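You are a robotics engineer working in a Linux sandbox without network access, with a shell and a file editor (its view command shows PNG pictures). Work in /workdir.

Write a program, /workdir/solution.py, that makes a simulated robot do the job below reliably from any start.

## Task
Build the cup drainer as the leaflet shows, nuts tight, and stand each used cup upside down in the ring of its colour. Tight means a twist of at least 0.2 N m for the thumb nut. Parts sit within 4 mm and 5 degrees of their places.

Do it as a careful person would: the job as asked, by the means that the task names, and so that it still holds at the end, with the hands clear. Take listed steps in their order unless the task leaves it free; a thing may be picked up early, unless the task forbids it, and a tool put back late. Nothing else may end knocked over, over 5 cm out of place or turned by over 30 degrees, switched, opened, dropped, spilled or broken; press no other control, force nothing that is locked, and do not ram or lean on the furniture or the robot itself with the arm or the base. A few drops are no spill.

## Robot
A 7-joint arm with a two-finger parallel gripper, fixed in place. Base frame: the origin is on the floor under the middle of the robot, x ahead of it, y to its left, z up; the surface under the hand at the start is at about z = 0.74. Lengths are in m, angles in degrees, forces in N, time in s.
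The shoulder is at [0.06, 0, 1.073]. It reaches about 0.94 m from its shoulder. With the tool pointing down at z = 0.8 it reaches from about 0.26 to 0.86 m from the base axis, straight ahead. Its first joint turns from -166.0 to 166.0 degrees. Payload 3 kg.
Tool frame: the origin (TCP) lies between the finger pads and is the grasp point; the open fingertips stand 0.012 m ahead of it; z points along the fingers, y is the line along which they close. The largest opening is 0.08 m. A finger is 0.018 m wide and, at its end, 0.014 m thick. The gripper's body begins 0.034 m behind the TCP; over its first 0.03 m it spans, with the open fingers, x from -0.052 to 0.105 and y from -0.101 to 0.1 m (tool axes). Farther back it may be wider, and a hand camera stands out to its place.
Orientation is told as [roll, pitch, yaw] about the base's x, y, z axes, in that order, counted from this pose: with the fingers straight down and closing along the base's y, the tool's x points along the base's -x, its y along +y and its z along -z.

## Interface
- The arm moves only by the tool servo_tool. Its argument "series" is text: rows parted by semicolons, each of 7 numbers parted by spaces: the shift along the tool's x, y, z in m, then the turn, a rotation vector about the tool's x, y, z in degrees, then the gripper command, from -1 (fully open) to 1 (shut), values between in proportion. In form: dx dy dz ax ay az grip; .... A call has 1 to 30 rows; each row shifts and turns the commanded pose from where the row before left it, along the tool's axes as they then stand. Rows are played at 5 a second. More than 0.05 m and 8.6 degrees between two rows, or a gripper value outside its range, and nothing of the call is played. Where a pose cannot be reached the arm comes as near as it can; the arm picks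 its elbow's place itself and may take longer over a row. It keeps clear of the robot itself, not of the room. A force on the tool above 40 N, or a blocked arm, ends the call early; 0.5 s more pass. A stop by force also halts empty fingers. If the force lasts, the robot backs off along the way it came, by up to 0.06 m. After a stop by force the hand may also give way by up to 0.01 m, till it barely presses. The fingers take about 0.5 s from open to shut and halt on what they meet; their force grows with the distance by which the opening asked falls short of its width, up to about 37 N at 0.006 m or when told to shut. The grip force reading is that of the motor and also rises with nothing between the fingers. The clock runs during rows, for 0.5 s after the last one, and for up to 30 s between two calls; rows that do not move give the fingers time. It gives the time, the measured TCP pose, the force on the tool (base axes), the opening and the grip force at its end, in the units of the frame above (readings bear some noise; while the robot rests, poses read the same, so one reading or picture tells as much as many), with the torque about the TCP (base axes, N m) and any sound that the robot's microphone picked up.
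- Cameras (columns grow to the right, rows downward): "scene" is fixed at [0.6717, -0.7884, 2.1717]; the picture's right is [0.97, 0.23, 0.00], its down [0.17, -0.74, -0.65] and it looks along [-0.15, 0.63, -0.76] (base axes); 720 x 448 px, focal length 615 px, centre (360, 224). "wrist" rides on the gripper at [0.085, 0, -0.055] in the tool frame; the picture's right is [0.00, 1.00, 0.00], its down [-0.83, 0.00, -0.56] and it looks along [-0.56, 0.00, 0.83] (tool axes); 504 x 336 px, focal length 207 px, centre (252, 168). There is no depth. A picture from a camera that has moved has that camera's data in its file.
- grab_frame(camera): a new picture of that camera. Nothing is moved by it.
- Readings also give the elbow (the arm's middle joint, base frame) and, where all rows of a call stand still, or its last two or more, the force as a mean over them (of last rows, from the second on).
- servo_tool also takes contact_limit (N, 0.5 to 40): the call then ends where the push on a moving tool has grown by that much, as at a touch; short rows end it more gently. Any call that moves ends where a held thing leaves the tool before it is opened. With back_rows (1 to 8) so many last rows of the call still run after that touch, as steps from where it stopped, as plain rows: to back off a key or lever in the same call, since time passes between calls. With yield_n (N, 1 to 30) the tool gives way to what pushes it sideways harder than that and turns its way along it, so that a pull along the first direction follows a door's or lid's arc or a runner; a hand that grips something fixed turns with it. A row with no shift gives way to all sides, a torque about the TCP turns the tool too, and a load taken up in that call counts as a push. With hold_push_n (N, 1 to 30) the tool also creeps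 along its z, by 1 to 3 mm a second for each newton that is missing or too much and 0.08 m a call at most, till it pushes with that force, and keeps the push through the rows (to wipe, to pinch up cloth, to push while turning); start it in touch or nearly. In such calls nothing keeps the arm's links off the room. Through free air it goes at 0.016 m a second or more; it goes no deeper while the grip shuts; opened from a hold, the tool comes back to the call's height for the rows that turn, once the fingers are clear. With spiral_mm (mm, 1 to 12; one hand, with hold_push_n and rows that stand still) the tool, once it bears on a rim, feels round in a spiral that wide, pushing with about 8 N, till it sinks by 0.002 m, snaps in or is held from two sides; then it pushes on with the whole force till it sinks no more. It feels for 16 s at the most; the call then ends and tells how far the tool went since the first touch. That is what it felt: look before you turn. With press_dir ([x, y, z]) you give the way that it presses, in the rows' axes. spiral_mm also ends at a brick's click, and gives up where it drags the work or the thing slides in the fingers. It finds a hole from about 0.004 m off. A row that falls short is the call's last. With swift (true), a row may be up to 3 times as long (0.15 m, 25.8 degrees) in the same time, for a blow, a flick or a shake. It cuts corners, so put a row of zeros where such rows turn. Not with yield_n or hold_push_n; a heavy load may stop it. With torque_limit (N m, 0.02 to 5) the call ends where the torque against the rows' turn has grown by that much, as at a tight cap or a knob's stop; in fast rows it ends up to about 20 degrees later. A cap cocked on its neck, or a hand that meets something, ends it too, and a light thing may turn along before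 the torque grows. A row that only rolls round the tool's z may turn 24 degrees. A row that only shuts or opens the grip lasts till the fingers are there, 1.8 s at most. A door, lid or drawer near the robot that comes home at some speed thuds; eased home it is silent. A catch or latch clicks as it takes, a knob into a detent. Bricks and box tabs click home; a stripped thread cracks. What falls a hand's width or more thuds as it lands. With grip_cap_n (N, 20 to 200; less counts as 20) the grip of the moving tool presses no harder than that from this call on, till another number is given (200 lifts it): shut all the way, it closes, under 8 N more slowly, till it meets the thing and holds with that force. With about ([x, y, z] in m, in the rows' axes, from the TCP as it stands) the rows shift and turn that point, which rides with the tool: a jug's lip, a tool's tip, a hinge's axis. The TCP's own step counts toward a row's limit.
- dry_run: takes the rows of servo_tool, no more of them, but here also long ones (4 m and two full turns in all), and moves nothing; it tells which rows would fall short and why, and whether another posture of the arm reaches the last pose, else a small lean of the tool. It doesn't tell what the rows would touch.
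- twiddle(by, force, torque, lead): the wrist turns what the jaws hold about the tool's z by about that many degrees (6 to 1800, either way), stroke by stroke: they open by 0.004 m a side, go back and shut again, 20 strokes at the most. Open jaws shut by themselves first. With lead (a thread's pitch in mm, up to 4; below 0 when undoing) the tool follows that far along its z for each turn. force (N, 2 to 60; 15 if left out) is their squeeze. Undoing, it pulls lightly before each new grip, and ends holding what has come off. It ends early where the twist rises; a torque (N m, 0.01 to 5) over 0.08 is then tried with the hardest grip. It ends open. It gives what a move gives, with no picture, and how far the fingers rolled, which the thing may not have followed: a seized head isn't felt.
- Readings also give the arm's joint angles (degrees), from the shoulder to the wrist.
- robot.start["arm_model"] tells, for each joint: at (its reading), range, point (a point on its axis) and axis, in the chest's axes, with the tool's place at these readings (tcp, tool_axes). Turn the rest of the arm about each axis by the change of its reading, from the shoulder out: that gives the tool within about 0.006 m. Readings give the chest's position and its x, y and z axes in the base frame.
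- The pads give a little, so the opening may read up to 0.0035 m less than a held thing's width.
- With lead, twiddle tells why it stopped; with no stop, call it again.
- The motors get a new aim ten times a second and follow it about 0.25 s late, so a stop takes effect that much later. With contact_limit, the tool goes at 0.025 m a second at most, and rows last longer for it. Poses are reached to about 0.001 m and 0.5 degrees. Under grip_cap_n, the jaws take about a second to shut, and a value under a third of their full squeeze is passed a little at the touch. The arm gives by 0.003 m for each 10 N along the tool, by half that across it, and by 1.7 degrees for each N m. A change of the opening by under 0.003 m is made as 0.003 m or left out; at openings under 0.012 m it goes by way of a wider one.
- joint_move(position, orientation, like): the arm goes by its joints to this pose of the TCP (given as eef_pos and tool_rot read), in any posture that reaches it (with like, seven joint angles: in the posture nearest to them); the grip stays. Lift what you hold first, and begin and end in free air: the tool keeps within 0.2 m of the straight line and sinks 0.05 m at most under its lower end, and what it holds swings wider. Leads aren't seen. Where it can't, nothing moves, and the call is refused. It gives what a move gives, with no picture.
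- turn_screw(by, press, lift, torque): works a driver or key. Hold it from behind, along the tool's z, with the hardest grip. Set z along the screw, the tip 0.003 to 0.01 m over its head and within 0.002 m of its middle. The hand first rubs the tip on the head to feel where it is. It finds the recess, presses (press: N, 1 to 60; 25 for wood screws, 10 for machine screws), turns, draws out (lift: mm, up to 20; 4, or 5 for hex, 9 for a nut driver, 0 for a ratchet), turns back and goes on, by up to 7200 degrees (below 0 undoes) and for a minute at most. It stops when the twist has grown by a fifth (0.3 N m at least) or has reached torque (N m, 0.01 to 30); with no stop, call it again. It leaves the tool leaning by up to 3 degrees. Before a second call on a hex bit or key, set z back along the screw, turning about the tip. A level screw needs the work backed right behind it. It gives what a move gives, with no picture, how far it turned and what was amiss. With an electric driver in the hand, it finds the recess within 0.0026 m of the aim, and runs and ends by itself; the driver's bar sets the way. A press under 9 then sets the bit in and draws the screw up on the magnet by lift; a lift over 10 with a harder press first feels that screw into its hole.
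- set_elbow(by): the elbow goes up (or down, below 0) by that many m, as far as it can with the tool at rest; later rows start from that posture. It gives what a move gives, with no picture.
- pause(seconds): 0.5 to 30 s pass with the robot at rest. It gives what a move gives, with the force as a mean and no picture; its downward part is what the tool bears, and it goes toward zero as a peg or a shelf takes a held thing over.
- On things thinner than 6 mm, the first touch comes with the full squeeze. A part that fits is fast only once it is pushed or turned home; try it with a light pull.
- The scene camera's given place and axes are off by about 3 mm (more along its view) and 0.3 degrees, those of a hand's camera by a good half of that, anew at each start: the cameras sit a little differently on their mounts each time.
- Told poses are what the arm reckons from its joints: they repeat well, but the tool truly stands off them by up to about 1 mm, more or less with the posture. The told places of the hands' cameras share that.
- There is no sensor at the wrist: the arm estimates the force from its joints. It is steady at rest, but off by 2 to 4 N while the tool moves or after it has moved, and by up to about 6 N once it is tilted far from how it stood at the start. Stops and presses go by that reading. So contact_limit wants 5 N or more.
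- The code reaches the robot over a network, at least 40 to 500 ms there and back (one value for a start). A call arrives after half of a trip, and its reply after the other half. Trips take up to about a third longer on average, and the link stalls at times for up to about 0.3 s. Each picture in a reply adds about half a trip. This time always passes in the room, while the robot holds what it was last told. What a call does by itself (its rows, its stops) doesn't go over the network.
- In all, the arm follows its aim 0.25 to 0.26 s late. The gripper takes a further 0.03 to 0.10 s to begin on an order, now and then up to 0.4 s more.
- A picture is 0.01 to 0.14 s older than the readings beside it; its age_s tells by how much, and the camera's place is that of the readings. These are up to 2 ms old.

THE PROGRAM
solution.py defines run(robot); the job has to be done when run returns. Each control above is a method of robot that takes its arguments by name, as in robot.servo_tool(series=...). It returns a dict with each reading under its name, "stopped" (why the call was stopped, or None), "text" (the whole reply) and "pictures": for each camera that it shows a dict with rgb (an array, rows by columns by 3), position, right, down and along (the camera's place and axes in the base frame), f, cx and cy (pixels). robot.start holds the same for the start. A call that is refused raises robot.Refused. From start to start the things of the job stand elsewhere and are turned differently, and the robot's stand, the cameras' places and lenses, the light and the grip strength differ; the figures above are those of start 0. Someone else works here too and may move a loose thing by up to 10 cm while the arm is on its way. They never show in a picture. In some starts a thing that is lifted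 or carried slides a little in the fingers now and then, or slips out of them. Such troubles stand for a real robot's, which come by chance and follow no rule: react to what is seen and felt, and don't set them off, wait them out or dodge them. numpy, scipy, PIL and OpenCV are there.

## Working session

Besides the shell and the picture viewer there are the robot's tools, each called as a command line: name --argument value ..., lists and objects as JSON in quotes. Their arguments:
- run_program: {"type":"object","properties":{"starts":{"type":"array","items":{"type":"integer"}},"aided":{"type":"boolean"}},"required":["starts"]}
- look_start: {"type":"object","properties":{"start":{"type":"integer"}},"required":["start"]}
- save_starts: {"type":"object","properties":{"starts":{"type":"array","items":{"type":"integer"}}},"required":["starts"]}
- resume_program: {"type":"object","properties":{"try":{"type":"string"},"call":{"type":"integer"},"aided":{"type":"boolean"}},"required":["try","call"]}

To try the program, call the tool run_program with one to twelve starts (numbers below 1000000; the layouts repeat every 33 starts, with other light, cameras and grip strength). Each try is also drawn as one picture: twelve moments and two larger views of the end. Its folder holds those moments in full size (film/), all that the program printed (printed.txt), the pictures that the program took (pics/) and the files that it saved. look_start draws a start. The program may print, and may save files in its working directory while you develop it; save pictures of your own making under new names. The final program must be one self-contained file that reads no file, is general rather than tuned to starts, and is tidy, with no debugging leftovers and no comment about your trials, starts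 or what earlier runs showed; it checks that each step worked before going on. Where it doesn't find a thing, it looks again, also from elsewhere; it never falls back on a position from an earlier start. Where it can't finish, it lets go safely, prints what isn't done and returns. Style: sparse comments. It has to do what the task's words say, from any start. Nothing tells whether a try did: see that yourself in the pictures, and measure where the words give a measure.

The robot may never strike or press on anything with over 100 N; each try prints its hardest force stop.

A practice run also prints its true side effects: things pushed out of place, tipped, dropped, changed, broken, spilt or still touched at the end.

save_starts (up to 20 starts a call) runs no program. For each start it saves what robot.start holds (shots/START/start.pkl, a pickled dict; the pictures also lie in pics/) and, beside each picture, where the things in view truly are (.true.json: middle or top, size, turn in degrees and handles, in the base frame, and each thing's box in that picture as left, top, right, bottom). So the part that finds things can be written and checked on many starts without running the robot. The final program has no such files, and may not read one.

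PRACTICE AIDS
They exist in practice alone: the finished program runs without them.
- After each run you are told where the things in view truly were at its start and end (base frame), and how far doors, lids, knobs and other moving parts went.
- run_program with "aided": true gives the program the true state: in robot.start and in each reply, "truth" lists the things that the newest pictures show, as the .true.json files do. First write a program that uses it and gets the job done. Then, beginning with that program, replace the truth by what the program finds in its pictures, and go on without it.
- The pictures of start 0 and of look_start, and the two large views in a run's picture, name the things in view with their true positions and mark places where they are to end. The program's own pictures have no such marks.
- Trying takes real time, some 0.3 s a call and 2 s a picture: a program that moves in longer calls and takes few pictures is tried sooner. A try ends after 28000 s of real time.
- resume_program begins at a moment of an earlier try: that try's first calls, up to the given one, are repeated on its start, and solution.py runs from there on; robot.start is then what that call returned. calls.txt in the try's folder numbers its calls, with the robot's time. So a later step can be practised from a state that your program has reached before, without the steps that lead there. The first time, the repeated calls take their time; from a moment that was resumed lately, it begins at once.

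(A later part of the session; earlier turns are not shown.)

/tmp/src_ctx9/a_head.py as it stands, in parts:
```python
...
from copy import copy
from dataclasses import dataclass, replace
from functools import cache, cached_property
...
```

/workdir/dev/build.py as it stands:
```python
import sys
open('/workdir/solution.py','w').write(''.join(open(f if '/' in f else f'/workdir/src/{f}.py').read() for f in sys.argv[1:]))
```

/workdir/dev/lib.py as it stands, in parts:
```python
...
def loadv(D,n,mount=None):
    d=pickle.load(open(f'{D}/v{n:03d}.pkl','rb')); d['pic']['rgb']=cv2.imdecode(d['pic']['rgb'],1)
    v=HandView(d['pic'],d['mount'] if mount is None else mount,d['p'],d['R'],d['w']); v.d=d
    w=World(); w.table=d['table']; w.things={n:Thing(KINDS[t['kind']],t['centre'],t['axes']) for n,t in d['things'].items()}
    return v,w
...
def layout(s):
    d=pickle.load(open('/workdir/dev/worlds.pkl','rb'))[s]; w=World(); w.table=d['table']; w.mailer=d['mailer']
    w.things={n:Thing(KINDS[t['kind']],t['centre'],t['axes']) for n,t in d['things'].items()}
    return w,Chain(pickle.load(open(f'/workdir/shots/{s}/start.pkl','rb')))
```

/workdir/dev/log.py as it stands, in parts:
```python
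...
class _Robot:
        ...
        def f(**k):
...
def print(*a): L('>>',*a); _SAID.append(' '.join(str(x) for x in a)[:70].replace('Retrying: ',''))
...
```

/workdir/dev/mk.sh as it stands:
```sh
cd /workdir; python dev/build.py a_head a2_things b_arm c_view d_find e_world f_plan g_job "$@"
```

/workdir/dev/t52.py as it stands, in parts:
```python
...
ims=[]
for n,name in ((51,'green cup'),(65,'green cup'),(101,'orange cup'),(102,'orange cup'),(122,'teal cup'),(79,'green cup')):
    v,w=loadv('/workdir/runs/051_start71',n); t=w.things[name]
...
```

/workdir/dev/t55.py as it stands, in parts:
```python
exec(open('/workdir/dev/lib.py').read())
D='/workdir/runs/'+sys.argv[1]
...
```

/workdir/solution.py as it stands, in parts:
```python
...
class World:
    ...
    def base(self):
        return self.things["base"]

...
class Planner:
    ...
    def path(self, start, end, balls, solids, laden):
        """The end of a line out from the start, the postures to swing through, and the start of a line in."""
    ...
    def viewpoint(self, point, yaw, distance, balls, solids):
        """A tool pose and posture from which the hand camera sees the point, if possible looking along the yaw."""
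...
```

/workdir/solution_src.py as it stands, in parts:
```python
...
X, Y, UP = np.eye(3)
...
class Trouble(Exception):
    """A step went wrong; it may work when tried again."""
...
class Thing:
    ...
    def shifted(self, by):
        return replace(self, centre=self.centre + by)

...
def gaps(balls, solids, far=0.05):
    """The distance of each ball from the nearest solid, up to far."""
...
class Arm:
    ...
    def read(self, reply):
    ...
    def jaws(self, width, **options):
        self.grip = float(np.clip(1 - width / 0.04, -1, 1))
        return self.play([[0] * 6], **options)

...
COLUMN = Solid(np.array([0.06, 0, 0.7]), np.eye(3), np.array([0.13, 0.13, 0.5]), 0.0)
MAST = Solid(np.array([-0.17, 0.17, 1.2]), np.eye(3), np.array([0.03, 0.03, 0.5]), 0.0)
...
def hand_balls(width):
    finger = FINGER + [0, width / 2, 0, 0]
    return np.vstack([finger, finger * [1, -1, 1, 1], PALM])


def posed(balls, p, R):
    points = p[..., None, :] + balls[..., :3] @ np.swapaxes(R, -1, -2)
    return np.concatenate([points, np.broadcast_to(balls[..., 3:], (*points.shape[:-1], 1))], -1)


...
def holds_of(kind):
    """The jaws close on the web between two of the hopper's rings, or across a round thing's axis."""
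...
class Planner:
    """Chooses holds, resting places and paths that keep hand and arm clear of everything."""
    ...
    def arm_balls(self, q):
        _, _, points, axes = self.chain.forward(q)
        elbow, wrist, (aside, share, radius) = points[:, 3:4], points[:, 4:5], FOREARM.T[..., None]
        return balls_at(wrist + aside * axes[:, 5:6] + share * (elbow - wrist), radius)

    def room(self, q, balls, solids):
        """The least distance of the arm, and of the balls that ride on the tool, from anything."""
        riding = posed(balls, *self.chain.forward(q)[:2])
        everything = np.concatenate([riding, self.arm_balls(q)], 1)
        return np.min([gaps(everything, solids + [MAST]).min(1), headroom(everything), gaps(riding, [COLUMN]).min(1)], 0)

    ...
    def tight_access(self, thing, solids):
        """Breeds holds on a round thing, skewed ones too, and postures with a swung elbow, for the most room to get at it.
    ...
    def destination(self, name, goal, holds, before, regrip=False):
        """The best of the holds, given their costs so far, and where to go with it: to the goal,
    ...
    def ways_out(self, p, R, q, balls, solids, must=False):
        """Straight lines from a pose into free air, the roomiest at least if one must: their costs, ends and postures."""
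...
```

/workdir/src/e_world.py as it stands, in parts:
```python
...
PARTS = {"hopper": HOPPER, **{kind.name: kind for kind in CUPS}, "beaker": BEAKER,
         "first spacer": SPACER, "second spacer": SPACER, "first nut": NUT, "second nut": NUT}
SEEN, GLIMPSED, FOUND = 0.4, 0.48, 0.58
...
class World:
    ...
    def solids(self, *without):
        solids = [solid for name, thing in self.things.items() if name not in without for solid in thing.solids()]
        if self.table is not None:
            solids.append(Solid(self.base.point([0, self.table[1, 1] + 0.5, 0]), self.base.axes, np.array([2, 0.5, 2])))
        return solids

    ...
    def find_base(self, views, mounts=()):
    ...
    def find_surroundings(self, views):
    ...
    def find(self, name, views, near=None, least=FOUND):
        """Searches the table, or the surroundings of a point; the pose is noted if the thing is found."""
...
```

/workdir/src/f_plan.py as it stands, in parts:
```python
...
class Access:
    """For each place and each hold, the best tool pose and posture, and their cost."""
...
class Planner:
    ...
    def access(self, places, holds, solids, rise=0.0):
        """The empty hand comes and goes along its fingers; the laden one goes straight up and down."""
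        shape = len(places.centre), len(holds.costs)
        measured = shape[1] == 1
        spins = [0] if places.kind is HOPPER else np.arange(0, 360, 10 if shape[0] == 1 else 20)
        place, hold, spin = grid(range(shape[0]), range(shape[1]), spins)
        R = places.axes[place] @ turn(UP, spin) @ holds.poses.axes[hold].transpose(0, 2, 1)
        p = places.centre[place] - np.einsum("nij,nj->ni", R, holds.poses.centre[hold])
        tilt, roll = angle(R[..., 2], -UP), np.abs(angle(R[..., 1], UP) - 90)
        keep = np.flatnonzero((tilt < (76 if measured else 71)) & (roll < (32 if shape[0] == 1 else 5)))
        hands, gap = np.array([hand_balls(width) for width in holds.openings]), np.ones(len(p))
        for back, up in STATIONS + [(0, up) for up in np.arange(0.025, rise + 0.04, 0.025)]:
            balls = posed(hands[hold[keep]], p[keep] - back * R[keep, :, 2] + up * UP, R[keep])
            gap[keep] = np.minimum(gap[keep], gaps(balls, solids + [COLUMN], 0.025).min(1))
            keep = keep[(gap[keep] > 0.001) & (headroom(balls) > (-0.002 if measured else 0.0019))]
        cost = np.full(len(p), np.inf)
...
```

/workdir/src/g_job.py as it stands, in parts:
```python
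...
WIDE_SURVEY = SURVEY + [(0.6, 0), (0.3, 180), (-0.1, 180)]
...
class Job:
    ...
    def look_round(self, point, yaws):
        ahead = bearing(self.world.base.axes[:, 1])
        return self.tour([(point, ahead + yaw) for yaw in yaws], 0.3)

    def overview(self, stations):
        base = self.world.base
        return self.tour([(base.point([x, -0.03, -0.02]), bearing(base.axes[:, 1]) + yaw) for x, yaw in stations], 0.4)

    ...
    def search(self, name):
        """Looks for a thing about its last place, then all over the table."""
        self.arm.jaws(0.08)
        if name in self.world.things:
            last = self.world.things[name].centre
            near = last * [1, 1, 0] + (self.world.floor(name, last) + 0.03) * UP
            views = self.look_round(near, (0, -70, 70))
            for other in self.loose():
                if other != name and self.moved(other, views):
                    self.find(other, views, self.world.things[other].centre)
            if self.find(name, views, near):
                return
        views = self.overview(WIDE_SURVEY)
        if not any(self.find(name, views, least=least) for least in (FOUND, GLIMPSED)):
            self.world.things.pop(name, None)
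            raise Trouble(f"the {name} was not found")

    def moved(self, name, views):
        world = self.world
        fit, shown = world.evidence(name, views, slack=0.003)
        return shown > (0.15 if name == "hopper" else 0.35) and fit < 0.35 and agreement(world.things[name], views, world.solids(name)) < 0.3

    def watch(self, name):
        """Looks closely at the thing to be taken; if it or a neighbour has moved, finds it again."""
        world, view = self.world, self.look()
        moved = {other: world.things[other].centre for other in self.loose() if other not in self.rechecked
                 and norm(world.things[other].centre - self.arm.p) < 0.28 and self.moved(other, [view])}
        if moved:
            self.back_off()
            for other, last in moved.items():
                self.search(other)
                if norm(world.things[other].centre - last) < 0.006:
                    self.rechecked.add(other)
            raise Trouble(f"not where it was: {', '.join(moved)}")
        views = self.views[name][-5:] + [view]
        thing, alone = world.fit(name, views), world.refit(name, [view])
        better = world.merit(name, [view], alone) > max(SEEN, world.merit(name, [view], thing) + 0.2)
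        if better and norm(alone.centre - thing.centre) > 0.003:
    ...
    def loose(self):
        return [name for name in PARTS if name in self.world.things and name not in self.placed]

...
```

```bash
cd /workdir; cat src/c_view.py src/e_world.py
```

```text
# ---------------------------------------------------------------- pictures

def ramp(x, zero, one):
    return np.clip((x - zero) / (one - zero), 0, 1)


def colour_maps(rgb):
    """How well each pixel fits each material, with the table's green as the reference."""
    light = np.log(cv2.GaussianBlur(rgb, (0, 0), 0.6) + 4)
    chroma = light[..., [0, 2]] - light[..., [1]]
    green, level = np.array([-0.19, -0.2]), np.log(140)
    for reach in (0.16, 0.12, 0.08):
        near = norm(chroma[::3, ::3] - green) < reach
        if near.mean() > 0.02:
            green, level = np.median(chroma[::3, ::3][near], 0), np.median(light[::3, ::3, 1][near])
    red, blue = np.moveaxis(chroma - green - [0.17, 0.16], -1, 0)
    bright, tint = light.max(2) - level, np.hypot(red, blue)
    maps = {
        "table": ramp(np.hypot(red + 0.17, blue + 0.16), 0.13, 0.07) * ramp(bright, -1.0, -0.7),
        "black": ramp(bright, -0.35, -0.65) * ramp(tint, 0.36, 0.2)
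        * np.maximum(ramp(red + blue, -0.3, -0.16), ramp(bright, -0.8, -1.1)),
        "grey": ramp(tint, 0.15, 0.07) * ramp(bright, -0.85, -0.55),
        "white": ramp(tint, 0.2, 0.1) * ramp(bright, -0.25, 0.1),
        "wood": ramp(red, 0.04, 0.12) * ramp(red, 0.62, 0.45) * ramp(blue, -0.1, -0.2) * ramp(bright, -0.8, -0.5),
        "red": ramp(red, 0.4, 0.6) * ramp(blue + 0.2 * red, -0.05, 0.05),
        "orange": ramp(red, 0.3, 0.55) * ramp(blue + 0.2 * red, 0, -0.12),
        "teal": ramp(red - blue, -0.12, -0.35) * ramp(red, -0.15, -0.3),
        "green": ramp(blue - red, -0.08, -0.22) * ramp(blue, -0.22, -0.36) * ramp(red, 0.05, -0.08),
    }
    return {name: m.astype(np.float32) for name, m in maps.items()}


class View:
    """A picture with its camera; mount is the correction of the camera's told pose."""

    def __init__(self, picture, mount):
        rgb = np.asarray(picture["rgb"], np.float32)
        self.rgb = cv2.GaussianBlur(rgb, (0, 0), 0.7)
        self.f, self.middle = picture["f"], np.array([picture["cx"], picture["cy"]]) - 0.5
        self.told_at = np.array(picture["position"])
        left, _, right = np.linalg.svd(np.array([picture[k] for k in ("right", "down", "along")]).T)
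        self.told_axes = left @ right
        self.mount = mount
        self.scale = np.ones(2)
        self.open = np.zeros(self.rgb.shape[:2], np.float32)
        self.open[2:-2, 2:-2] = 1
        self.maps = colour_maps(rgb)

    @property
    def at(self):
        return self.told_at + self.told_axes @ self.mount[:3]

    @property
    def axes(self):
        return self.told_axes @ Rotation.from_rotvec(self.mount[3:]).as_matrix()

    def pixels(self, points):
        local = (points - self.at) @ self.axes
        depth = local[..., 2:]
        return np.where(depth > 0.01, self.middle + self.f * self.scale * local[..., :2] / np.maximum(depth, 0.01), -1e4)

    @staticmethod
    def sample(image, pixels):
        return map_coordinates(image, [pixels[..., 1], pixels[..., 0]], order=1)

    def colour(self, name, points):
        return self.sample(self.maps[name], self.pixels(points))

    def without(self, colour, things):
        """The view with the colour blotted out where these round things account for it."""
        view = copy(self)
        view.maps = {**self.maps, colour: self.maps[colour].copy()}
        for thing in things:
            pixels = self.pixels(outline(thing, self.at, 8)[0])
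            if np.abs(pixels).max() < 2000:
                cv2.fillConvexPoly(view.maps[colour], cv2.convexHull(np.rint(pixels).astype(np.int32)), 0)
        return view


class HandView(View):
    """The hand camera's picture, placed by the tool's pose and with the fingers left out."""

    def __init__(self, picture, mount, p, R, width):
        super().__init__(picture, mount)
        self.told_at = p + R @ CAMERA_AT
        for side in (-1, 1):
            for spans in (([-0.011, 0.011], [-0.001, 0.016], [0.012, -0.008]), ([-0.013, 0.013], [0.004, 0.03], [-0.006, -0.05])):
                x, y, z = grid(*spans)
                corners = self.pixels(p + np.stack([x, side * (y + width / 2), z], 1) @ R.T)
                cv2.fillConvexPoly(self.open, cv2.convexHull(np.rint(corners).astype(np.int32)), 0)
        self.maps = {name: m * self.open for name, m in self.maps.items()}

    def narrowed(self, share):
        """The view as it applies to a thing that the fingers squeeze to this share of its width."""
        view = copy(self)
        view.scale = np.array([min(share, 1), 1])
        return view


# ---------------------------------------------------------------- what is known of the table

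PARTS = {"hopper": HOPPER, **{kind.name: kind for kind in CUPS}, "beaker": BEAKER,
         "first spacer": SPACER, "second spacer": SPACER, "first nut": NUT, "second nut": NUT}
SEEN, GLIMPSED, FOUND = 0.4, 0.48, 0.58
HOPPER_STANCES = [(PLATE_ON_TABLE, (0, -68, 68)), (PLATE_ON_TABLE + 0.02, (0, -35, 35)), (PLATE_ON_TABLE + 0.055, (0, -50, 50)),
                  (PLATE_ON_SPACERS, (0,)), (PLATE_ON_SPACERS + 0.05, (0,))]


def upright_if_nearly(thing):
    """A small fitted tilt is taken for noise."""
    pole = UP * np.sign(thing.axis[2])
    if angle(thing.axis, pole) > {NUT: 11, HOPPER: 1.5}.get(thing.kind, 4):
        return thing
    return replace(thing, axes=alignment(thing.axis, pole) @ thing.axes)


def alignment(a, b):
    return turn(np.cross(a, b), angle(a, b))


def hole_raised(nut, view):
    """Whether the nut's dark hole seems to lie a collar's height above its top."""
    heights = np.arange(0.001, 0.014, 0.0004)
    shade = view.sample(view.rgb.sum(2), view.pixels(nut.point(circle(0 * UP, 0.0012, 8) + heights[:, None, None] * UP))).mean(1)
    dark = ramp(shade, (shade.min() + np.percentile(shade, 75)) / 2 + 1e-6, shade.min())
    return np.average(heights, weights=dark) > (NUT.height + NUT.collar) / 2


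class World:
    """The poses of the things, by name, and the table's extent in the axes of the drainer's base."""

    def __init__(self):
        self.things = {}
        self.table = None
        self.mailer = np.zeros((0, 3))

    @property
    def base(self):
        return self.things["base"]

    def solids(self, *without):
        solids = [solid for name, thing in self.things.items() if name not in without for solid in thing.solids()]
        if self.table is not None:
            solids.append(Solid(self.base.point([0, self.table[1, 1] + 0.5, 0]), self.base.axes, np.array([2, 0.5, 2])))
        return solids

    def inside(self, points):
        """How far within the table's edges the points lie."""
        local = self.base.local(points)[..., :2]
        return np.minimum(local - self.table[0], self.table[1] - local).min(-1)

    def exposure(self, points):
        """How easily a thing would roll off the table from the points."""
        local = self.base.local(points)[..., :2]
        return (np.exp((self.table[0] - local) / 0.12) + np.exp((local - self.table[1]) / 0.12)).sum(-1)

    def evidence(self, name, views, thing=None, slack=0.0):
        return evidence(thing or self.things[name], views, self.solids(name), slack)

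    def find_base(self, views, mounts=()):
        base = best_flat(BASE, views, showing("wood", views, BASE_TOP, 0.2), np.arange(0, 180, 6.0))
        if base is None or evidence(base, views, [])[0] < SEEN:
            return False
        if dot(base.axes[:, 1], base.centre) < 0:
            base.axes = base.axes * [-1, -1, 1]
        self.things["base"] = refine(base, views, [], [0.005, 0.005, 0.0003], [0.05, 0.05, 2], mounts=mounts)
        return True

    def find_surroundings(self, views):
        base, xs, ys = self.base, np.arange(-1.0, 1.0, 0.01), np.arange(-0.5, 0.8, 0.01)
        cells = patch(xs, ys, TABLE - BASE_TOP)

        def area(colour):
            seen = np.max([view.colour(colour, base.point(cells)) for view in views if isinstance(view, HandView)], 0) > 0.6
            return cells[cv2.morphologyEx(seen.reshape(len(xs), -1).astype(np.uint8), cv2.MORPH_OPEN, np.ones((4, 4))).ravel() > 0]

        self.table = np.percentile(area("table")[:, :2], [0.3, 99.7], 0)
        self.mailer = base.point(area("red"))
        points = showing("wood", views, TABLE + 0.01, 0.4)
        points = points[(gaps(balls_at(points, 0.01), base.solids()) > 0) & (self.inside(points) > 0)]
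        board = best_flat(PEG_BOARD, views, points - 0.01 * UP, np.arange(0, 180, 8.0))
        if board and evidence(board, views, [])[0] > 0.3:
            board.axes = board.axes * ([1, 1, 1] if dot(board.axes[:, 0], board.centre) > 0 else [-1, -1, 1])
            self.things["peg board"] = board
        points = base.point(patch(np.arange(-0.9, 0.9, 0.02), np.arange(0.08, 0.4, 0.012), TABLE - BASE_TOP))
        for name in ("first leaflet", "second leaflet"):
            self.things[name] = best_flat(LEAFLET, views, points, bearing(base.axes[:, 0]) + np.arange(-24, 25, 4.0))
            points = points[norm(points - self.things[name].centre) > 0.38]

    def fit(self, name, views, thing=None):
        """The pose close to the given or known one that fits the views best."""
        thing, solids = thing or self.things[name], self.solids(name)
        twist = 2 if thing.kind is HOPPER else 6
        return upright_if_nearly(refine(thing, views, solids, [0.005, 0.005, 0.002], [twist, twist, 8]))

    def merit(self, name, views, thing):
        return (self.evidence(name, views, thing)[0] + 2 * agreement(thing, views, self.solids(name))) / 3

    def refit(self, name, views, thing=None):
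        """Like fit, for a pose that may be a finger's width off."""
        thing = thing or self.things[name]
        freedom = (0.008, [10, 4, 4], thing.axes) if thing.kind is HOPPER else ([0.009, 0.009, 0.002], [8, 8, 12])
        near, far = (self.fit(name, views, start) for start in (thing, align(thing, views, *freedom)))
        return far if self.merit(name, views, far) > self.merit(name, views, near) + 0.1 else near

    def confirm(self, name, views, expected):
        """Notes the expected pose, slightly corrected, and tells whether the views bear it out."""
        kept = refine(expected, views, self.solids(name), [0.0007, 0.0007, 0.0003], [0.2, 0.2, 2], reaches=(2.5, 1.5))
        self.things[name] = kept
        return self.merit(name, views, kept) > max(SEEN, self.merit(name, views, self.refit(name, views, expected)) - 0.15)

    def floor(self, name, point):
        """The height of the surface under a point."""
        heights = np.arange(point[2], TABLE, -0.0005)
        under = gaps(balls_at(point * [1, 1, 0] + heights[:, None] * UP, 0), self.solids(name)) < 0
        return heights[under][0] if under.any() else TABLE

    def with_collar(self, name, views):
        """The nut with its collar on the right side: told by its outline if it is on edge, else by its hole,
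        which seems raised if the collar is up or the nut leans away from the camera."""
        nut, view = self.things[name], views[-1]
        if abs(nut.axis[2]) < 0.8:
            rest, collar = [view.without("black", [nut]) for view in views], circle(-(NUT.height / 2 + 0.003) * UP, 0.006, 12)
            return max((nut, nut.flipped()), key=lambda way: sum(view.colour("black", way.point(collar)).sum() for view in rest))
        upright = nut if nut.axis[2] > 0 else nut.flipped()
        if not 40 < angle(view.at - nut.centre, upright.axis) < 70:
            return nut
        if not hole_raised(self.fit(name, [view], upright), view):
            return upright
        leaning = self.fit(name, [view], replace(upright, axes=turn(np.cross(view.at - nut.centre, UP), 20) @ upright.axes))
        return upright.flipped() if hole_raised(leaning, view) else leaning

    def sighted(self, name, view):
        """Where base or hopper seem to be in this one view, which shares the arm's error at this posture."""
        return refine(self.things[name], [view], self.solids(name), [0.001, 0.001, 0.0004], [0.01, 0.01, 0.15], reaches=(3, 2, 1.5))

    def fit_in_hand(self, name, view, p, R):
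        """The held thing's pose; that it has slid or pivoted between the pads needs good evidence."""
        thing = self.things[name]
        starts = [thing] + [align(thing, [view], [0.004, 0.0003, 0.004], [1, pivot, 1], R) for pivot in (1, 12)]

        def worth(pose):
            merit = self.merit(name, [view], pose)
            change = 0.1 + 10 * norm(pose.centre - thing.centre) + 0.012 * angle(pose.axis, thing.axis)
            spine = pose.seen_from(p, R).point(np.linspace(-0.5, 0.5, 9)[:, None] * pose.kind.height * UP)
            pinched = (np.abs(spine[:, ::2]) < [0.012, 0.016]).all(1).any()
            return merit if pose is thing else (merit - change) * (merit > GLIMPSED and pinched)

        return max([thing] + [refine(start, [view], [], [0.002, 0.001, 0.002], [1.5, 3, 1.5], R) for start in starts], key=worth)

    def with_side_tilt(self, name, view, cup, p, R):
        """The pose of a held cup, which may hang askew between the pads and whose outline looks a little too far off."""
        starts = [cup.seen_from(p, R).carried_by(p, R @ turn(X, tilt)) for tilt in (-3, 0, 3)]
        fits = [refine(start, [view], [], [0.001, 0.0005, 0.001], [2, 1, 1], R) for start in starts]
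        return max(fits, key=lambda fit: self.merit(name, [view], fit)).shifted(0.0008 * R[:, 0])

    def find(self, name, views, near=None, least=FOUND):
        """Searches the table, or the surroundings of a point; the pose is noted if the thing is found."""
        kind, solids = PARTS[name], self.solids(name)
        bulky = [solid for solid in solids if solid.half[0] > 0.005]
        if kind is HOPPER:
            guesses = [best_flat(HOPPER, views, showing("teal", views, z + 0.007, 0.05) - 0.007 * UP, np.arange(0, 360, 8.0), roll)
                       for z, rolls in HOPPER_STANCES for roll in rolls]
        else:
            alike = [thing for other, thing in self.things.items() if other != name and thing.kind.colour == kind.colour]
            rest = [view.without(kind.colour, alike) for view in views]
            guesses = round_candidates(kind, rest, self.possible_centres(kind, rest, solids, bulky, near))
        best = 0.0
        for guess in filter(None, guesses + [self.things.get(name)]):
            thing = self.refit(name, views, guess)
            fit, shown = self.merit(name, views, thing), evidence(thing, views, solids)[1]
            score = (fit - 0.3) * shown * (1.1 if thing.tilt < 1 else 1.0)
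            if fit > least and shown > 0.9 and score > best and gaps(balls_at(thing.centre, 0), bulky) > 0:
                best, self.things[name] = score, thing
        return best > 0

    def possible_centres(self, kind, views, solids, bulky, near):
        """Points of the kind's colour that lie a little above the table or a solid."""
        step, least = min(0.01, 0.55 * kind.foot), min(kind.foot, kind.height / 2)
        low, high = self.table if near is None else self.base.local(near)[:2] + [[-0.14], [0.14]]
        level = self.base.point(patch(np.arange(low[0], high[0], step), np.arange(low[1], high[1], step), 0))
        level = level[(norm(level[:, :2]) < 1.1) & (self.inside(level) > -0.01)]
        points = np.vstack([level + (z - BASE_TOP) * UP for z in np.arange(TABLE + least, 0.93, step)])
        points = points[sum(view.colour(kind.colour, points) for view in views) > 0.7]
        beneath = balls_at(points - kind.height / 2 * UP, 0)
        borne = np.minimum(gaps(beneath, solids), beneath[:, 2] - TABLE) < 0.012
        return points[borne & (gaps(balls_at(points, 0.6 * least), bulky) > 0)]
```

```bash
cd /workdir; cat src/d_find.py
```

```text
# ---------------------------------------------------------------- finding flat things by their colour patterns

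def border(half_x, half_y, z):
    return np.vstack([patch(np.linspace(-half_x, half_x, 11), [-half_y, half_y], z),
                      patch([-half_x, half_x], np.linspace(-half_y, half_y, 7)[1:-1], z)])


def on_leaflet(xs, heights):
    x, s = grid(xs, heights)
    return x[:, None] * X + s[:, None] * LEAFLET_SLOPE


# Rows of colour, weight and the local points at which the colour is looked for.
PATTERNS = {
    BASE: [("wood", 0.5, border(0.158, 0.043, 0)), ("wood", -0.7, border(0.175, 0.06, -0.01)),
           ("wood", 0.5, patch([-0.12, -0.08, -0.045, 0.045, 0.08, 0.12], [-0.012, 0.012], 0)),
           ("white", 0.5, circle(0.006 * UP, 0.028, 12)), ("wood", -0.3, circle(0.006 * UP, 0.028, 12))],
    HOPPER: [*((colour, 0.4, circle([x, 0, 0.007], 0.039, 16)) for colour, x in RING_X.items()),
             ("grey", 0.3, patch([-0.154, -0.13, 0.13, 0.154], [-0.018, 0.018], 0)),
             ("grey", 0.3, np.vstack([circle([x, 0, 0], 0.024, 6) for x in RING_X.values()]))],
    PEG_BOARD: [("wood", 1.0, border(0.09, 0.02, 0.01)), ("wood", -1.0, border(0.102, 0.032, 0.005))],
    LEAFLET: [("white", 0.5, on_leaflet(np.linspace(-0.2, 0.2, 15), [0.007])),
              ("white", -0.5, patch(np.linspace(-0.2, 0.2, 15), [-0.007], 0)),
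              ("white", 0.5, on_leaflet([-0.204, 0.204], np.linspace(0.01, 0.1, 4))),
              ("white", -0.5, on_leaflet([-0.218, 0.218], np.linspace(0.01, 0.1, 4))),
              ("table", -1.0, on_leaflet(np.linspace(-0.2, 0.2, 5), [0.03, 0.1, 0.2]))],
}


def flat(kind, poses, roll):
    """Things from rows of x, y, z and yaw, whose x is level."""
    return Thing(kind, poses[..., :3], turn(UP, poses[..., 3]) @ turn(X, roll))


def faces(things, view):
    """Of the hopper, only the top side is known."""
    return (things.kind is not HOPPER) | (angle(view.at - things.centre, things.axis) < 82)


def pattern_match(things, view):
    """The pattern's points, each one's share, and what each adds to the fit."""
    rows = PATTERNS[things.kind]
    total = sum(max(weight, 0) for _, weight, _ in rows)
    points = [local @ np.swapaxes(things.axes, -1, -2) + things.centre[..., None, :] for _, _, local in rows]
    weights = np.concatenate([np.full(len(local), weight / len(local) / total) for _, weight, local in rows])
    colours = np.concatenate([view.colour(row[0], at) for row, at in zip(rows, points)], -1)
    return np.concatenate(points, -2), np.maximum(weights, 0), weights * colours * faces(things, view)[..., None]


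def best_flat(kind, views, points, yaws, roll=0):
    """The pose about the given points that fits the kind's pattern best."""
    if not len(points):
        return None
    index, yaw = grid(np.arange(len(points)), yaws)
    poses = np.column_stack([points[index], yaw])
    offsets = [0, -1, 1, -2, 2]
    steps = np.stack(grid(offsets, offsets, [0], offsets), 1) * [0.006, 0.006, 0, 2.5]
    for scale in (1, 0.6, 0.35, 0.2, 0):
        scores = sum(pattern_match(flat(kind, poses, roll), view)[2].sum(-1) for view in views)
        best = poses[np.argmax(scores)]
        poses = best + scale * steps
    return flat(kind, best, roll)


def showing(colour, views, z, share):
    """Points at a height, within the arm's range, whose surroundings show the colour."""
    cells = np.arange(-1.15, 1.15, 0.012)
    points = patch(cells, cells, z)
    seen = [cv2.blur(view.colour(colour, points).reshape(len(cells), -1), (5, 5)).ravel() for view in views]
    return points[(np.sort(seen, 0)[-2:].mean(0) > share) & (np.abs(norm(points[:, :2]) - 0.66) < 0.48)]


# ---------------------------------------------------------------- finding round things by their outlines

def outline(things, eye, n):
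    """Points and tangents on the foot's arc, the top's arc and the two sides, and each point's share."""
    kind, axis, centre = things.kind, things.axis[..., None, :], things.centre[..., None, :]
    along = dot(eye - centre, axis)
    aside = eye - centre - along[..., None] * axis
    front = unit(aside)
    across = np.cross(axis, front)
    taper = (kind.top - kind.foot) / kind.height
    overhang = kind.lip * np.maximum(0, along / kind.height + 0.5)
    graze, bare = (np.arccos(np.clip((kind.radius(0) + taper * along + more) / (norm(aside) + 1e-9), -1, 1)) for more in (0, overhang))
    t = (np.arange(n) + 0.5) / n * 2 - 1
    points, tangents, shares = [], [], []
    for end, radius in ((-1, kind.foot), (1, kind.top + kind.lip)):
        facing = end * along > kind.height / 2
        span = np.where(facing, np.pi - bare, bare)
        a = (np.pi * facing + span * t)[..., None]
        radial = np.cos(a) * front + np.sin(a) * across
        points.append(centre + end * (kind.height / 2 - kind.bevel) * axis + (radius - kind.bevel) * radial)
        tangents.append(np.cos(a) * across - np.sin(a) * front)
        shares.append(2 * span * radius + 0 * t)
    for side in (-1, 1):
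        radial = np.cos(graze)[..., None] * front + side * np.sin(graze)[..., None] * across
        z = 0.45 * kind.height * t[:, None]
        points.append(centre + z * axis + (kind.radius(z) - kind.bevel) * radial)
        tangents.append(unit(axis + taper * radial) + 0 * z)
        shares.append(kind.height * np.sin(bare) * norm(aside) / norm(eye - centre) + 0 * t)
    points, tangents, shares = np.concatenate(points, -2), np.concatenate(tangents, -2), np.concatenate(shares, -1)
    normals = unit(np.cross(tangents, points - eye))
    outward = np.sign(dot(normals, points - centre))[..., None]
    return points + kind.bevel * outward * normals, outward * tangents, shares / shares.sum(-1, keepdims=True)


def outline_match(things, view, slack=0.0):
    """The outline's points, each one's share, and what each adds by the colour just inside and not outside."""
    kind = things.kind
    points, tangents, shares = outline(things, view.at, 6)
    rays = points - view.at
    step = np.maximum(1.8 * norm(rays) / view.f, slack)[..., None]
    outward = unit(np.cross(tangents, rays))
    inside = view.colour(kind.colour, points - (step + 2 * kind.lip) * outward)
    if kind.lip:
        inside[..., 6:12] = np.maximum(inside[..., 6:12], 0.8 * view.colour("white", (points - step * outward)[..., 6:12, :]))
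    return points, shares, shares * (inside - view.colour(kind.colour, points + step * outward))


def match(things, view, slack=0.0):
    return pattern_match(things, view) if things.kind in PATTERNS else outline_match(things, view, slack)


def in_sight(thing, points, view, solids):
    return (view.sample(view.open, view.pixels(points)) > 0.99) & ~hidden(points, view.at, solids) & faces(thing, view)


def evidence(thing, views, solids, slack=0.0):
    """How well the views bear the pose out, from 0 to 1, and how many views' worth of the thing they show."""
    fit = shown = 0.0
    for view in views:
        points, shares, fits = match(thing, view, slack)
        visible = in_sight(thing, points, view, solids)
        fit, shown = fit + max(0, dot(fits, visible)), shown + dot(shares, visible)
    return fit / (shown + 0.05), shown


def stances(rises):
    """Axes that stand upright, upside down, or lie all round with each of these upward parts."""
    lying = [np.sqrt(1 - rise ** 2) * heading(np.arange(0, 360, 20.0)) + rise * UP for rise in rises]
    return axes_about(np.vstack([UP, -UP, *lying]))


def trial_axes(kind):
    axes = stances([kind.lying_rise] + [0.7] * (kind is SPACER) + [-0.45] * (kind in CUPS))
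    return axes[axes[..., 2] @ [0.01, 0.001, 1] > 0] if kind.foot == kind.top else axes


def blob(kind, view, points):
    """How much a patch of the kind's colour and size stands out at the points."""
    pixels, per_metre = view.pixels(points)[:, None], (view.f / norm(points - view.at))[:, None, None]
    inner, outer = (view.sample(view.maps[kind.colour], pixels + per_metre * circle(0 * UP, radius, n)[:, :2]).mean(1)
                    for radius, n in ((0.5 * min(kind.foot, kind.height), 4), (1.2 * np.hypot(kind.top, kind.height / 2), 8)))
    return inner * (1 - 0.9 * outer)


def round_candidates(kind, views, points, count=4):
    """Well separated poses about the given centres whose outlines fit the colour best."""
    cover = sum(blob(kind, view, points) for view in views)
    order = np.argsort(-cover)[:800]
    points = points[order[cover[order] > 0.4]]
    axes = trial_axes(kind)
    which, turned = grid(np.arange(len(points)), np.arange(len(axes)))
    things = Thing(kind, points[which], axes[turned])
    things = things[things.centre[:, 2] - kind.depth(things.axis[:, 2]) > TABLE - 0.006]
    if not len(things.centre):
        return []
    scores = sum(np.maximum(0, outline_match(things, view, 0.3 * kind.foot)[2].sum(-1)) for view in views)
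    scores *= np.where(things.tilt < 1, 1.2, 1.0)
    found = []
    while len(found) < count and scores.max() > 0.3:
        found.append(things[np.argmax(scores)])
        scores[(norm(things.centre - found[-1].centre) < 0.025) & (angle(things.axis, found[-1].axis) < 40)] = 0
    return found


# ---------------------------------------------------------------- fitting poses to colours and edges

SCATTER = np.vstack([np.zeros(6), np.random.default_rng(0).normal(size=(400, 6))])


def freedom_of(shift, twist):
    return np.concatenate([np.broadcast_to(shift, 3), np.radians(np.broadcast_to(twist, 3))])


def changed(thing, change, frame):
    """The thing shifted along and turned about the frame's axes."""
    return Thing(thing.kind, thing.centre + change[..., :3] @ frame.T,
                 Rotation.from_rotvec(change[..., 3:] @ frame.T).as_matrix() @ thing.axes)


def align(thing, views, shift, twist, frame=np.eye(3)):
    """Searches about a pose for the one whose colours fit best."""
    for scale in (1, 0.7, 0.45, 0.3, 0.2):
        things = changed(thing, scale * SCATTER * freedom_of(shift, twist), frame)
        scores = np.mean([match(things, view, 0.4 * scale * np.max(shift))[2].sum(-1) for view in views], 0)
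        thing = things[np.argmax(scores - 0.01 * scale * norm(SCATTER))]
    return thing


def wall_edge(x, radius, height, side, eye, n=30):
    """The outline of a ring's outer (side 1) or inner (-1) wall: its foot where it faces the eye, else its top."""
    points = circle(x * X, radius, n)
    outward = side * unit(points - x * X)
    return points + height * UP * (dot(outward, eye - points) < 0)[:, None], np.cross(outward, UP)


def straight_edge(a, b, n):
    a, b = np.array(a), np.array(b)
    return a + np.linspace(0.06, 0.94, n)[:, None] * (b - a), np.tile(unit(b - a), (n, 1))


def edges(thing, eye):
    """Rows of the colour inside an edge (if it is known), its points and its tangents."""
    kind = thing.kind
    if kind is BASE:
        corners = patch([-0.165, 0.165], [-0.05, 0.05], 0)[[0, 1, 3, 2, 0]]
        local = [(None, *straight_edge(a, b, n)) for a, b, n in zip(corners, corners[1:], (10, 26, 10, 26))]
        local += [("white", *wall_edge(0, radius, 0.006, side, thing.local(eye))) for radius, side in ((0.0305, 1), (0.02525, -1))]
        for x in (-ROD_X, ROD_X):
            rod = Thing(Kind("rod", "", 0.05, 0.004, 0.004), np.array([x, 0, ROD_TOP - BASE_TOP - 0.026]), np.eye(3))
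            local.append((None, *(a[16:] for a in outline(rod, thing.local(eye), 8)[:2])))
    elif kind is HOPPER:
        local = [(colour, *wall_edge(x, radius, 0.008, side, thing.local(eye)))
                 for colour, x in RING_X.items() for radius, side in ((0.04085, 1), (0.0373, -1))]
        for s in (-1, 1):
            local += [(None, *wall_edge(s * ROD_X, 0.00485, 0, -1, eye, 12)),
                      (None, *straight_edge([-0.124, s * 0.042, 0], [0.124, s * 0.042, 0], 16)),
                      (None, *straight_edge([s * 0.16, -0.025, 0], [s * 0.16, 0.025, 0], 10)),
                      *((None, *straight_edge([s * 0.126, y, 0], [s * 0.16, y, 0], 6)) for y in (-0.025, 0.025))]
    else:
        points, tangents, shares = outline(thing, eye, 16)
        colours = [kind.colour, "white" if kind.lip else kind.colour, kind.colour, kind.colour]
        return [(colour, points[i:i + 16], tangents[i:i + 16])
                for colour, i in zip(colours, range(0, 64, 16)) if shares[i] > 0.004]
    return [(colour, thing.point(points), tangents @ thing.axes.T) for colour, points, tangents in local]


def trace_edge(view, colour, points, tangents, reach):
    """The pixels of the strongest edges across the expected ones, with their normals and weights."""
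    pixels = view.pixels(points)
    normals = unit(view.pixels(points + 1e-4 * tangents) - pixels)[:, ::-1] * [1, -1]
    offsets = np.arange(-reach - 0.5, reach + 0.6, 0.25)
    probes = pixels[:, None] + offsets[:, None] * normals[:, None]
    profile = cv2.remap(view.rgb, probes.astype(np.float32), None, cv2.INTER_CUBIC)
    strength = norm(profile[:, 4:] - profile[:, :-4])
    probes, offsets = probes[:, 2:-2], offsets[2:-2]
    merit = 1 - 0.3 * (offsets / reach) ** 2 + 0 * strength
    if colour:
        inner, outer = (view.sample(view.maps[colour], probes + d * normals[:, None]) for d in (-1.7, 1.7))
        merit = merit * (0.15 + np.clip(inner - outer, 0, 0.6))
    rows, best = np.arange(len(points)), np.argmax(strength * merit, 1)
    near = np.abs(np.arange(len(offsets)) - best[:, None]) <= 3
    peak = near * np.maximum(strength - 0.75 * strength[rows, best, None], 0) + 1e-9 * near
    found = pixels + (peak @ offsets / peak.sum(1))[:, None] * normals
    weights = ramp(strength[rows, best], 4, 12) * ramp(merit[rows, best], 0.1, 0.4)
    return found, normals, weights * (view.sample(view.open, found) > 0.99) * (np.abs(offsets[best]) < reach)


def trace(thing, view, solids, reach):
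    """The thing's edge points, the pixels found for them with normals and weights, and which are in sight."""
    parts = [(points, *trace_edge(view, colour, points, tangents, reach)) for colour, points, tangents in edges(thing, view.at)]
    points, found, normals, weights = map(np.concatenate, zip(*parts))
    visible = in_sight(thing, points, view, solids)
    return points, found, normals, weights * visible, visible


def agreement(thing, views, solids):
    """The share of the thing's visible edges that the views show where the pose has them."""
    hits = count = 0.0
    for view in views:
        points, found, normals, weights, visible = trace(thing, view, solids, 4)
        slack = 0.7 + 0.0006 * view.f / norm(points - view.at)
        hits += dot(np.sqrt(weights), np.exp(-(dot(view.pixels(points) - found, normals) / slack) ** 2 / 2))
        count += visible.sum()
    return hits / (count + 3)


def refine(thing, views, solids, shift, twist, frame=np.eye(3), reaches=(5, 2.5, 1.5, 1.5), mounts=()):
    """Fits a pose to the edges. shift and twist are its freedom along and about the frame's axes;
    the given camera mounts are corrected too, and a round thing's outline may seem swollen by blur."""
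    freedom, mount_freedom = freedom_of(shift, twist), freedom_of(0.002, 0.23)
    swell = 0 if thing.kind in PATTERNS else 0.8

    def moved(x):
        for i, mount in enumerate(mounts, 1):
            mount[:] = x[6 * i:6 * i + 6] * mount_freedom
        return changed(thing, x[:6] * freedom, frame)

    def misfit(x):
        now = moved(x)
        errors = np.concatenate([weights * (dot(view.pixels(now.point(local)) - found, normals) + swell * x[-1]) / 0.5
                                 for view, local, found, normals, weights in traces])
        return np.concatenate([0.5 * np.sign(errors) * np.sqrt(np.log1p(errors ** 2)), x])

    x = np.concatenate([np.zeros(6), *(mount / mount_freedom for mount in mounts), [0]])
    for reach in reaches:
        now, traces = moved(x), []
        for view in views:
            points, found, normals, weights, _ = trace(now, view, solids, reach)
            traces.append((view, now.local(points), found, normals, weights))
        x = least_squares(misfit, x, max_nfev=12, xtol=1e-3, ftol=1e-3).x
    return moved(x)
```

```bash
cd /workdir; cat > dev/t56.py <<'E'
exec(open('/workdir/dev/lib.py').read())
import tracemalloc,resource
D='/workdir/runs/053_start8'
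v,w=loadv(D,23); w0,ch=layout(8); w.mailer=w0.mailer
name=v.d['held']; print(name, resource.getrusage(0).ru_maxrss/1e3)
pl=Planner(ch,w)
def T(label,f):
    tracemalloc.start(); t=time.process_time()
    try: r=f()
    except Trouble as e: r=e
    print(label,'%.1f s'%(time.process_time()-t),'peak MB %.0f'%(tracemalloc.get_traced_memory()[1]/1e6)); tracemalloc.stop(); return r
for variety in (0,3):
  pl.variety=variety
  for n in (name,'teal cup','first spacer','beaker','hopper'):
    h=holds_of(PARTS[n]); r=T(f'dest {n} {len(h.costs)}',lambda: pl.destination(n,None,h,h.costs))
T('tight',lambda: pl.tight_access(w.things['teal cup'],w.solids('teal cup')))
V=[loadv(D,i)[0] for i in range(1,9)]
for n in ('hopper','first nut','teal cup'): T('find '+n,lambda: w.find(n,V))
T('surround',lambda: w.find_surroundings(V))
T('base',lambda: w.find_base(V))
print(resource.getrusage(0).ru_maxrss/1e3)
E
python dev/t56.py
```

```text
bash: 12949 Killed                     python dev/t56.py
```

```bash
cd /workdir; (ulimit -v 3200000; python -u dev/t56.py 2>&1 | tail -20)
```

```text
                            ~^^^^^^^^^^^^^^^^^^^^^^^^^^^^^^^^^^^^^^^^^^^^^^^^^^^^^^^^^^^^^^^^^^^^^
  File "/workdir/dev/t56.py", line 9, in T
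    try: r=f()
           ~^^
  File "/workdir/dev/t56.py", line 15, in <lambda>
    h=holds_of(PARTS[n]); r=T(f'dest {n} {len(h.costs)}',lambda: pl.destination(n,None,h,h.costs))
                                                                 ~~~~~~~~~~~~~~^^^^^^^^^^^^^^^^^^
  File "/workdir/solution_src.py", line 1246, in destination
    there = self.access(places, usual, later).cost
            ~~~~~~~~~~~^^^^^^^^^^^^^^^^^^^^^^
  File "/workdir/solution_src.py", line 1139, in access
    gap[keep] = np.minimum(gap[keep], gaps(balls, solids + [COLUMN], 0.025).min(1))
                                      ~~~~^^^^^^^^^^^^^^^^^^^^^^^^^^^^^^^^^
  File "/workdir/solution_src.py", line 212, in gaps
    result[near] = np.minimum(result[near], solid.distance(points[near]) - radii[near])
                                            ~~~~~~~~~~~~~~^^^^^^^^^^^^^^
  File "/workdir/solution_src.py", line 190, in distance
    local = (points - self.centre) @ self.axes
             ~~~~~~~^~~~~~~~~~~~~
numpy._core._exceptions._ArrayMemoryError: Unable to allocate 357. MiB for an array with shape (15610176, 3) and data type float64
```

```bash
cd /workdir; python - <<'E'
import re
s=open('src/f_plan.py').read()
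old='''        shape = len(places.centre), len(holds.costs)
        measured = shape[1] == 1
'''
new='''        shape = len(places.centre), len(holds.costs)
        if shape[0] * shape[1] > 2500:
            halves = [self.access(places[half], holds, solids, rise) for half in np.array_split(np.arange(shape[0]), 2)]
            return Access(*map(np.concatenate, zip(*map(astuple, halves))))
        measured = shape[1] == 1
'''
assert old in s
open('src/f_plan.py','w').write(s.replace(old,new))
s=open('src/a_head.py').read()
open('src/a_head.py','w').write(s.replace('import dataclass, replace','import astuple, dataclass, replace'))
E
(ulimit -v 3200000; timeout 560 python -u dev/t56.py 2>&1 | tail -24)
```

```text
first nut 130.508
dest first nut 148 26.7 s peak MB 85
dest teal cup 32 5.5 s peak MB 68
dest first spacer 190 16.6 s peak MB 85
dest beaker 36 6.5 s peak MB 68
dest hopper 28 2.5 s peak MB 68
dest first nut 148 69.6 s peak MB 91
dest teal cup 32 18.1 s peak MB 68
dest first spacer 190 59.8 s peak MB 119
dest beaker 36 20.5 s peak MB 73
dest hopper 28 9.5 s peak MB 68
tight 5.7 s peak MB 283
find hopper 51.3 s peak MB 83
find first nut 9.3 s peak MB 37
find teal cup 10.3 s peak MB 64
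surround 2.9 s peak MB 136
base 2.3 s peak MB 130
423.856
```

```bash
cd /workdir; cat > dev/t57.py <<'E'
exec(open('/workdir/dev/lib.py').read())
D='/workdir/runs/053_start23'
v,w=loadv(D,23); w0,ch=layout(23); w.mailer=w0.mailer
d=v.d; print(d['q'],d['p'],ch.low,ch.high,d['held'])
pl=Planner(ch,w)
hb=hand_balls(0.08)
outs=pl.ways_out(d['p'],d['R'],d['q'],hb,w.solids(),True); print(len(outs))
print(pl.room(d['q'][None],hb,w.solids()))
for n,t in w.things.items(): print(n,t.centre, gaps(posed(hb,d['p'],d['R']),t.solids()).min(), gaps(pl.arm_balls(d['q'][None]),t.solids()).min())
print(gaps(pl.arm_balls(d['q'][None]),[MAST]).min(), gaps(posed(hb,d['p'],d['R']),[COLUMN]).min())
E
python dev/t57.py; ls runs/053_start23/film; sed -n 100,120p runs/053_start23/calls.txt
```

```text
[ 125.5   95.1 -107.1  112.3   87.9  108.   118.5] [0.36   0.4894 0.9812] [-157.  -92. -157.   33. -157.  -26. -202.] [157.  92. 157. 171. 157. 172. 112.] hopper
10
[-0.0108]
base [0.3388 0.5377 0.76  ] 0.05 0.05
peg board [0.5219 0.4028 0.74  ] 0.05 0.05
first leaflet [0.4747 0.7088 0.7399] 0.05 0.05
second leaflet [0.9007 0.3226 0.7398] 0.05 0.05
hopper [0.3203 0.4997 0.9801] -0.010783734725277695 0.05
orange cup [0.1419 0.7128 0.7809] 0.05 0.05
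teal cup [0.2963 0.7396 0.7808] 0.05 0.05
green cup [0.063  0.5941 0.7807] 0.05 0.05
beaker [0.3385 0.5378 0.7946] 0.05 0.05
first spacer [0.2383 0.6379 0.7974] 0.05 0.05
second spacer [0.4389 0.4377 0.7974] 0.05 0.05
first nut [0.4245 0.6247 0.7497] 0.05 0.05
second nut [0.396  0.3364 0.7491] 0.05 0.05
0.05 0.05
00_0s.png
01_18s.png
02_65s.png
03_82s.png
04_107s.png
05_125s.png
06_141s.png
07_169s.png
08_203s.png
09_245s.png
10_288s.png
11_341s.png
100 179.1 s servo_tool
101 180.1 s servo_tool
102 180.3 s grab_frame
103 182.0 s servo_tool
104 183.2 s servo_tool
105 184.4 s servo_tool
106 186.6 s servo_tool
107 192.5 s servo_tool
108 194.4 s servo_tool
109 196.4 s servo_tool
110 198.2 s servo_tool
111 199.4 s servo_tool
112 200.6 s servo_tool
113 201.6 s servo_tool
114 201.8 s grab_frame
115 203.2 s servo_tool
116 204.6 s servo_tool
117 205.8 s servo_tool
118 207.9 s servo_tool
119 209.2 s servo_tool
120 210.4 s servo_tool
```

```bash
cd /workdir; cat >> dev/t57.py <<'E'
w.things.pop('hopper')
so=w.solids()
end=pl.viewpoint(w.base.centre,30,0.3,hb,so)
try: r=pl.path((d['p'],d['R'],d['q']),end,hb,so,False); print('ok',r[3])
except Trouble as e: print(e)
a=pl.ways_out(d['p'],d['R'],d['q'],hb,so,True); print([ (x[1]-d['p']).round(2) for x in a])
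for bend in (0,28,40,50,60):
    share=np.linspace(0,1,60)[:,None]
    print(bend,max(pl.room(x[2]+share*(end[2]-x[2])-bend*(1-np.abs(2*share-1))*np.eye(7)[1],hb,so).min() for x in a))
E
python dev/t57.py | tail -8; sh dev/mk.sh; python -m pyflakes solution.py 2>&1 | head
```

```text
0.05 0.05
ok 8
[array([0., 0., 0.]), array([0.  , 0.  , 0.03]), array([-0.01, -0.01,  0.03]), array([0.  , 0.  , 0.06]), array([-0.02, -0.03,  0.06]), array([0. , 0. , 0.1]), array([-0.04, -0.05,  0.1 ]), array([0.  , 0.  , 0.15]), array([-0.05, -0.07,  0.15]), array([-0.07, -0.1 ,  0.21]), array([-0.1 , -0.14,  0.28]), array([0.  , 0.  , 0.06]), array([0.  , 0.  , 0.12])]
0 -0.02903279823204062
28 0.05
40 0.05
50 0.05
60 0.05
python3.13: No module named pyflakes
```

```bash
cd /workdir; python - <<'E'
s=open('src/g_job.py').read()
old=s[s.index('        self.arm.jaws(0.08)\n        if name in self.world.things:'):s.index('    def moved(self')]
new='''        world = self.world
        self.arm.jaws(0.08)
        if name in world.things:
            last = world.things[name]
            floor = world.floor(name, last.centre)
            world.things[name] = last.shifted(min(0, floor + 0.05 - last.centre[2]) * UP)
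            near = last.centre * [1, 1, 0] + (floor + 0.03) * UP
            views = self.look_round(near, (0, -70, 70))
            for other in self.loose():
                if other != name and self.moved(other, views):
                    self.find(other, views, world.things[other].centre)
            if self.find(name, views, near):
                return
        views = self.overview(WIDE_SURVEY)
        if not any(self.find(name, views, least=least) for least in (FOUND, GLIMPSED)):
            world.things.pop(name, None)
            raise Trouble(f"the {name} was not found")

'''
s=s.replace(old,new).replace('"""Looks for a thing about its last place, then all over the table."""','"""Looks for a thing about its last place, or under it if that was in the air, then all over the table."""')
open('src/g_job.py','w').write(s)
E
cat dev/mk.sh; sh dev/mk.sh dev/log.py; grep -n "truth" dev/log.py | cut -c1-160
```

```text
cd /workdir; python dev/build.py a_head a2_things b_arm c_view d_find e_world f_plan g_job "$@"
24:            if n=='grab_frame': _TR[0]=d.get('truth') or []; s.pic=d['pictures'][k['camera']]
44:    pickle.dump({'pic':pic,'p':a.p,'R':a.R,'q':a.q,'w':a.width,'truth':_TR[0],'things':{n:_d(t) for n,t in s.world.things.items()},'table':s.world.table,'hel
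73:    pickle.dump({'pic':dict(P['scene']),'truth':robot.start.get('truth')},open('scene.pkl','wb'))
```

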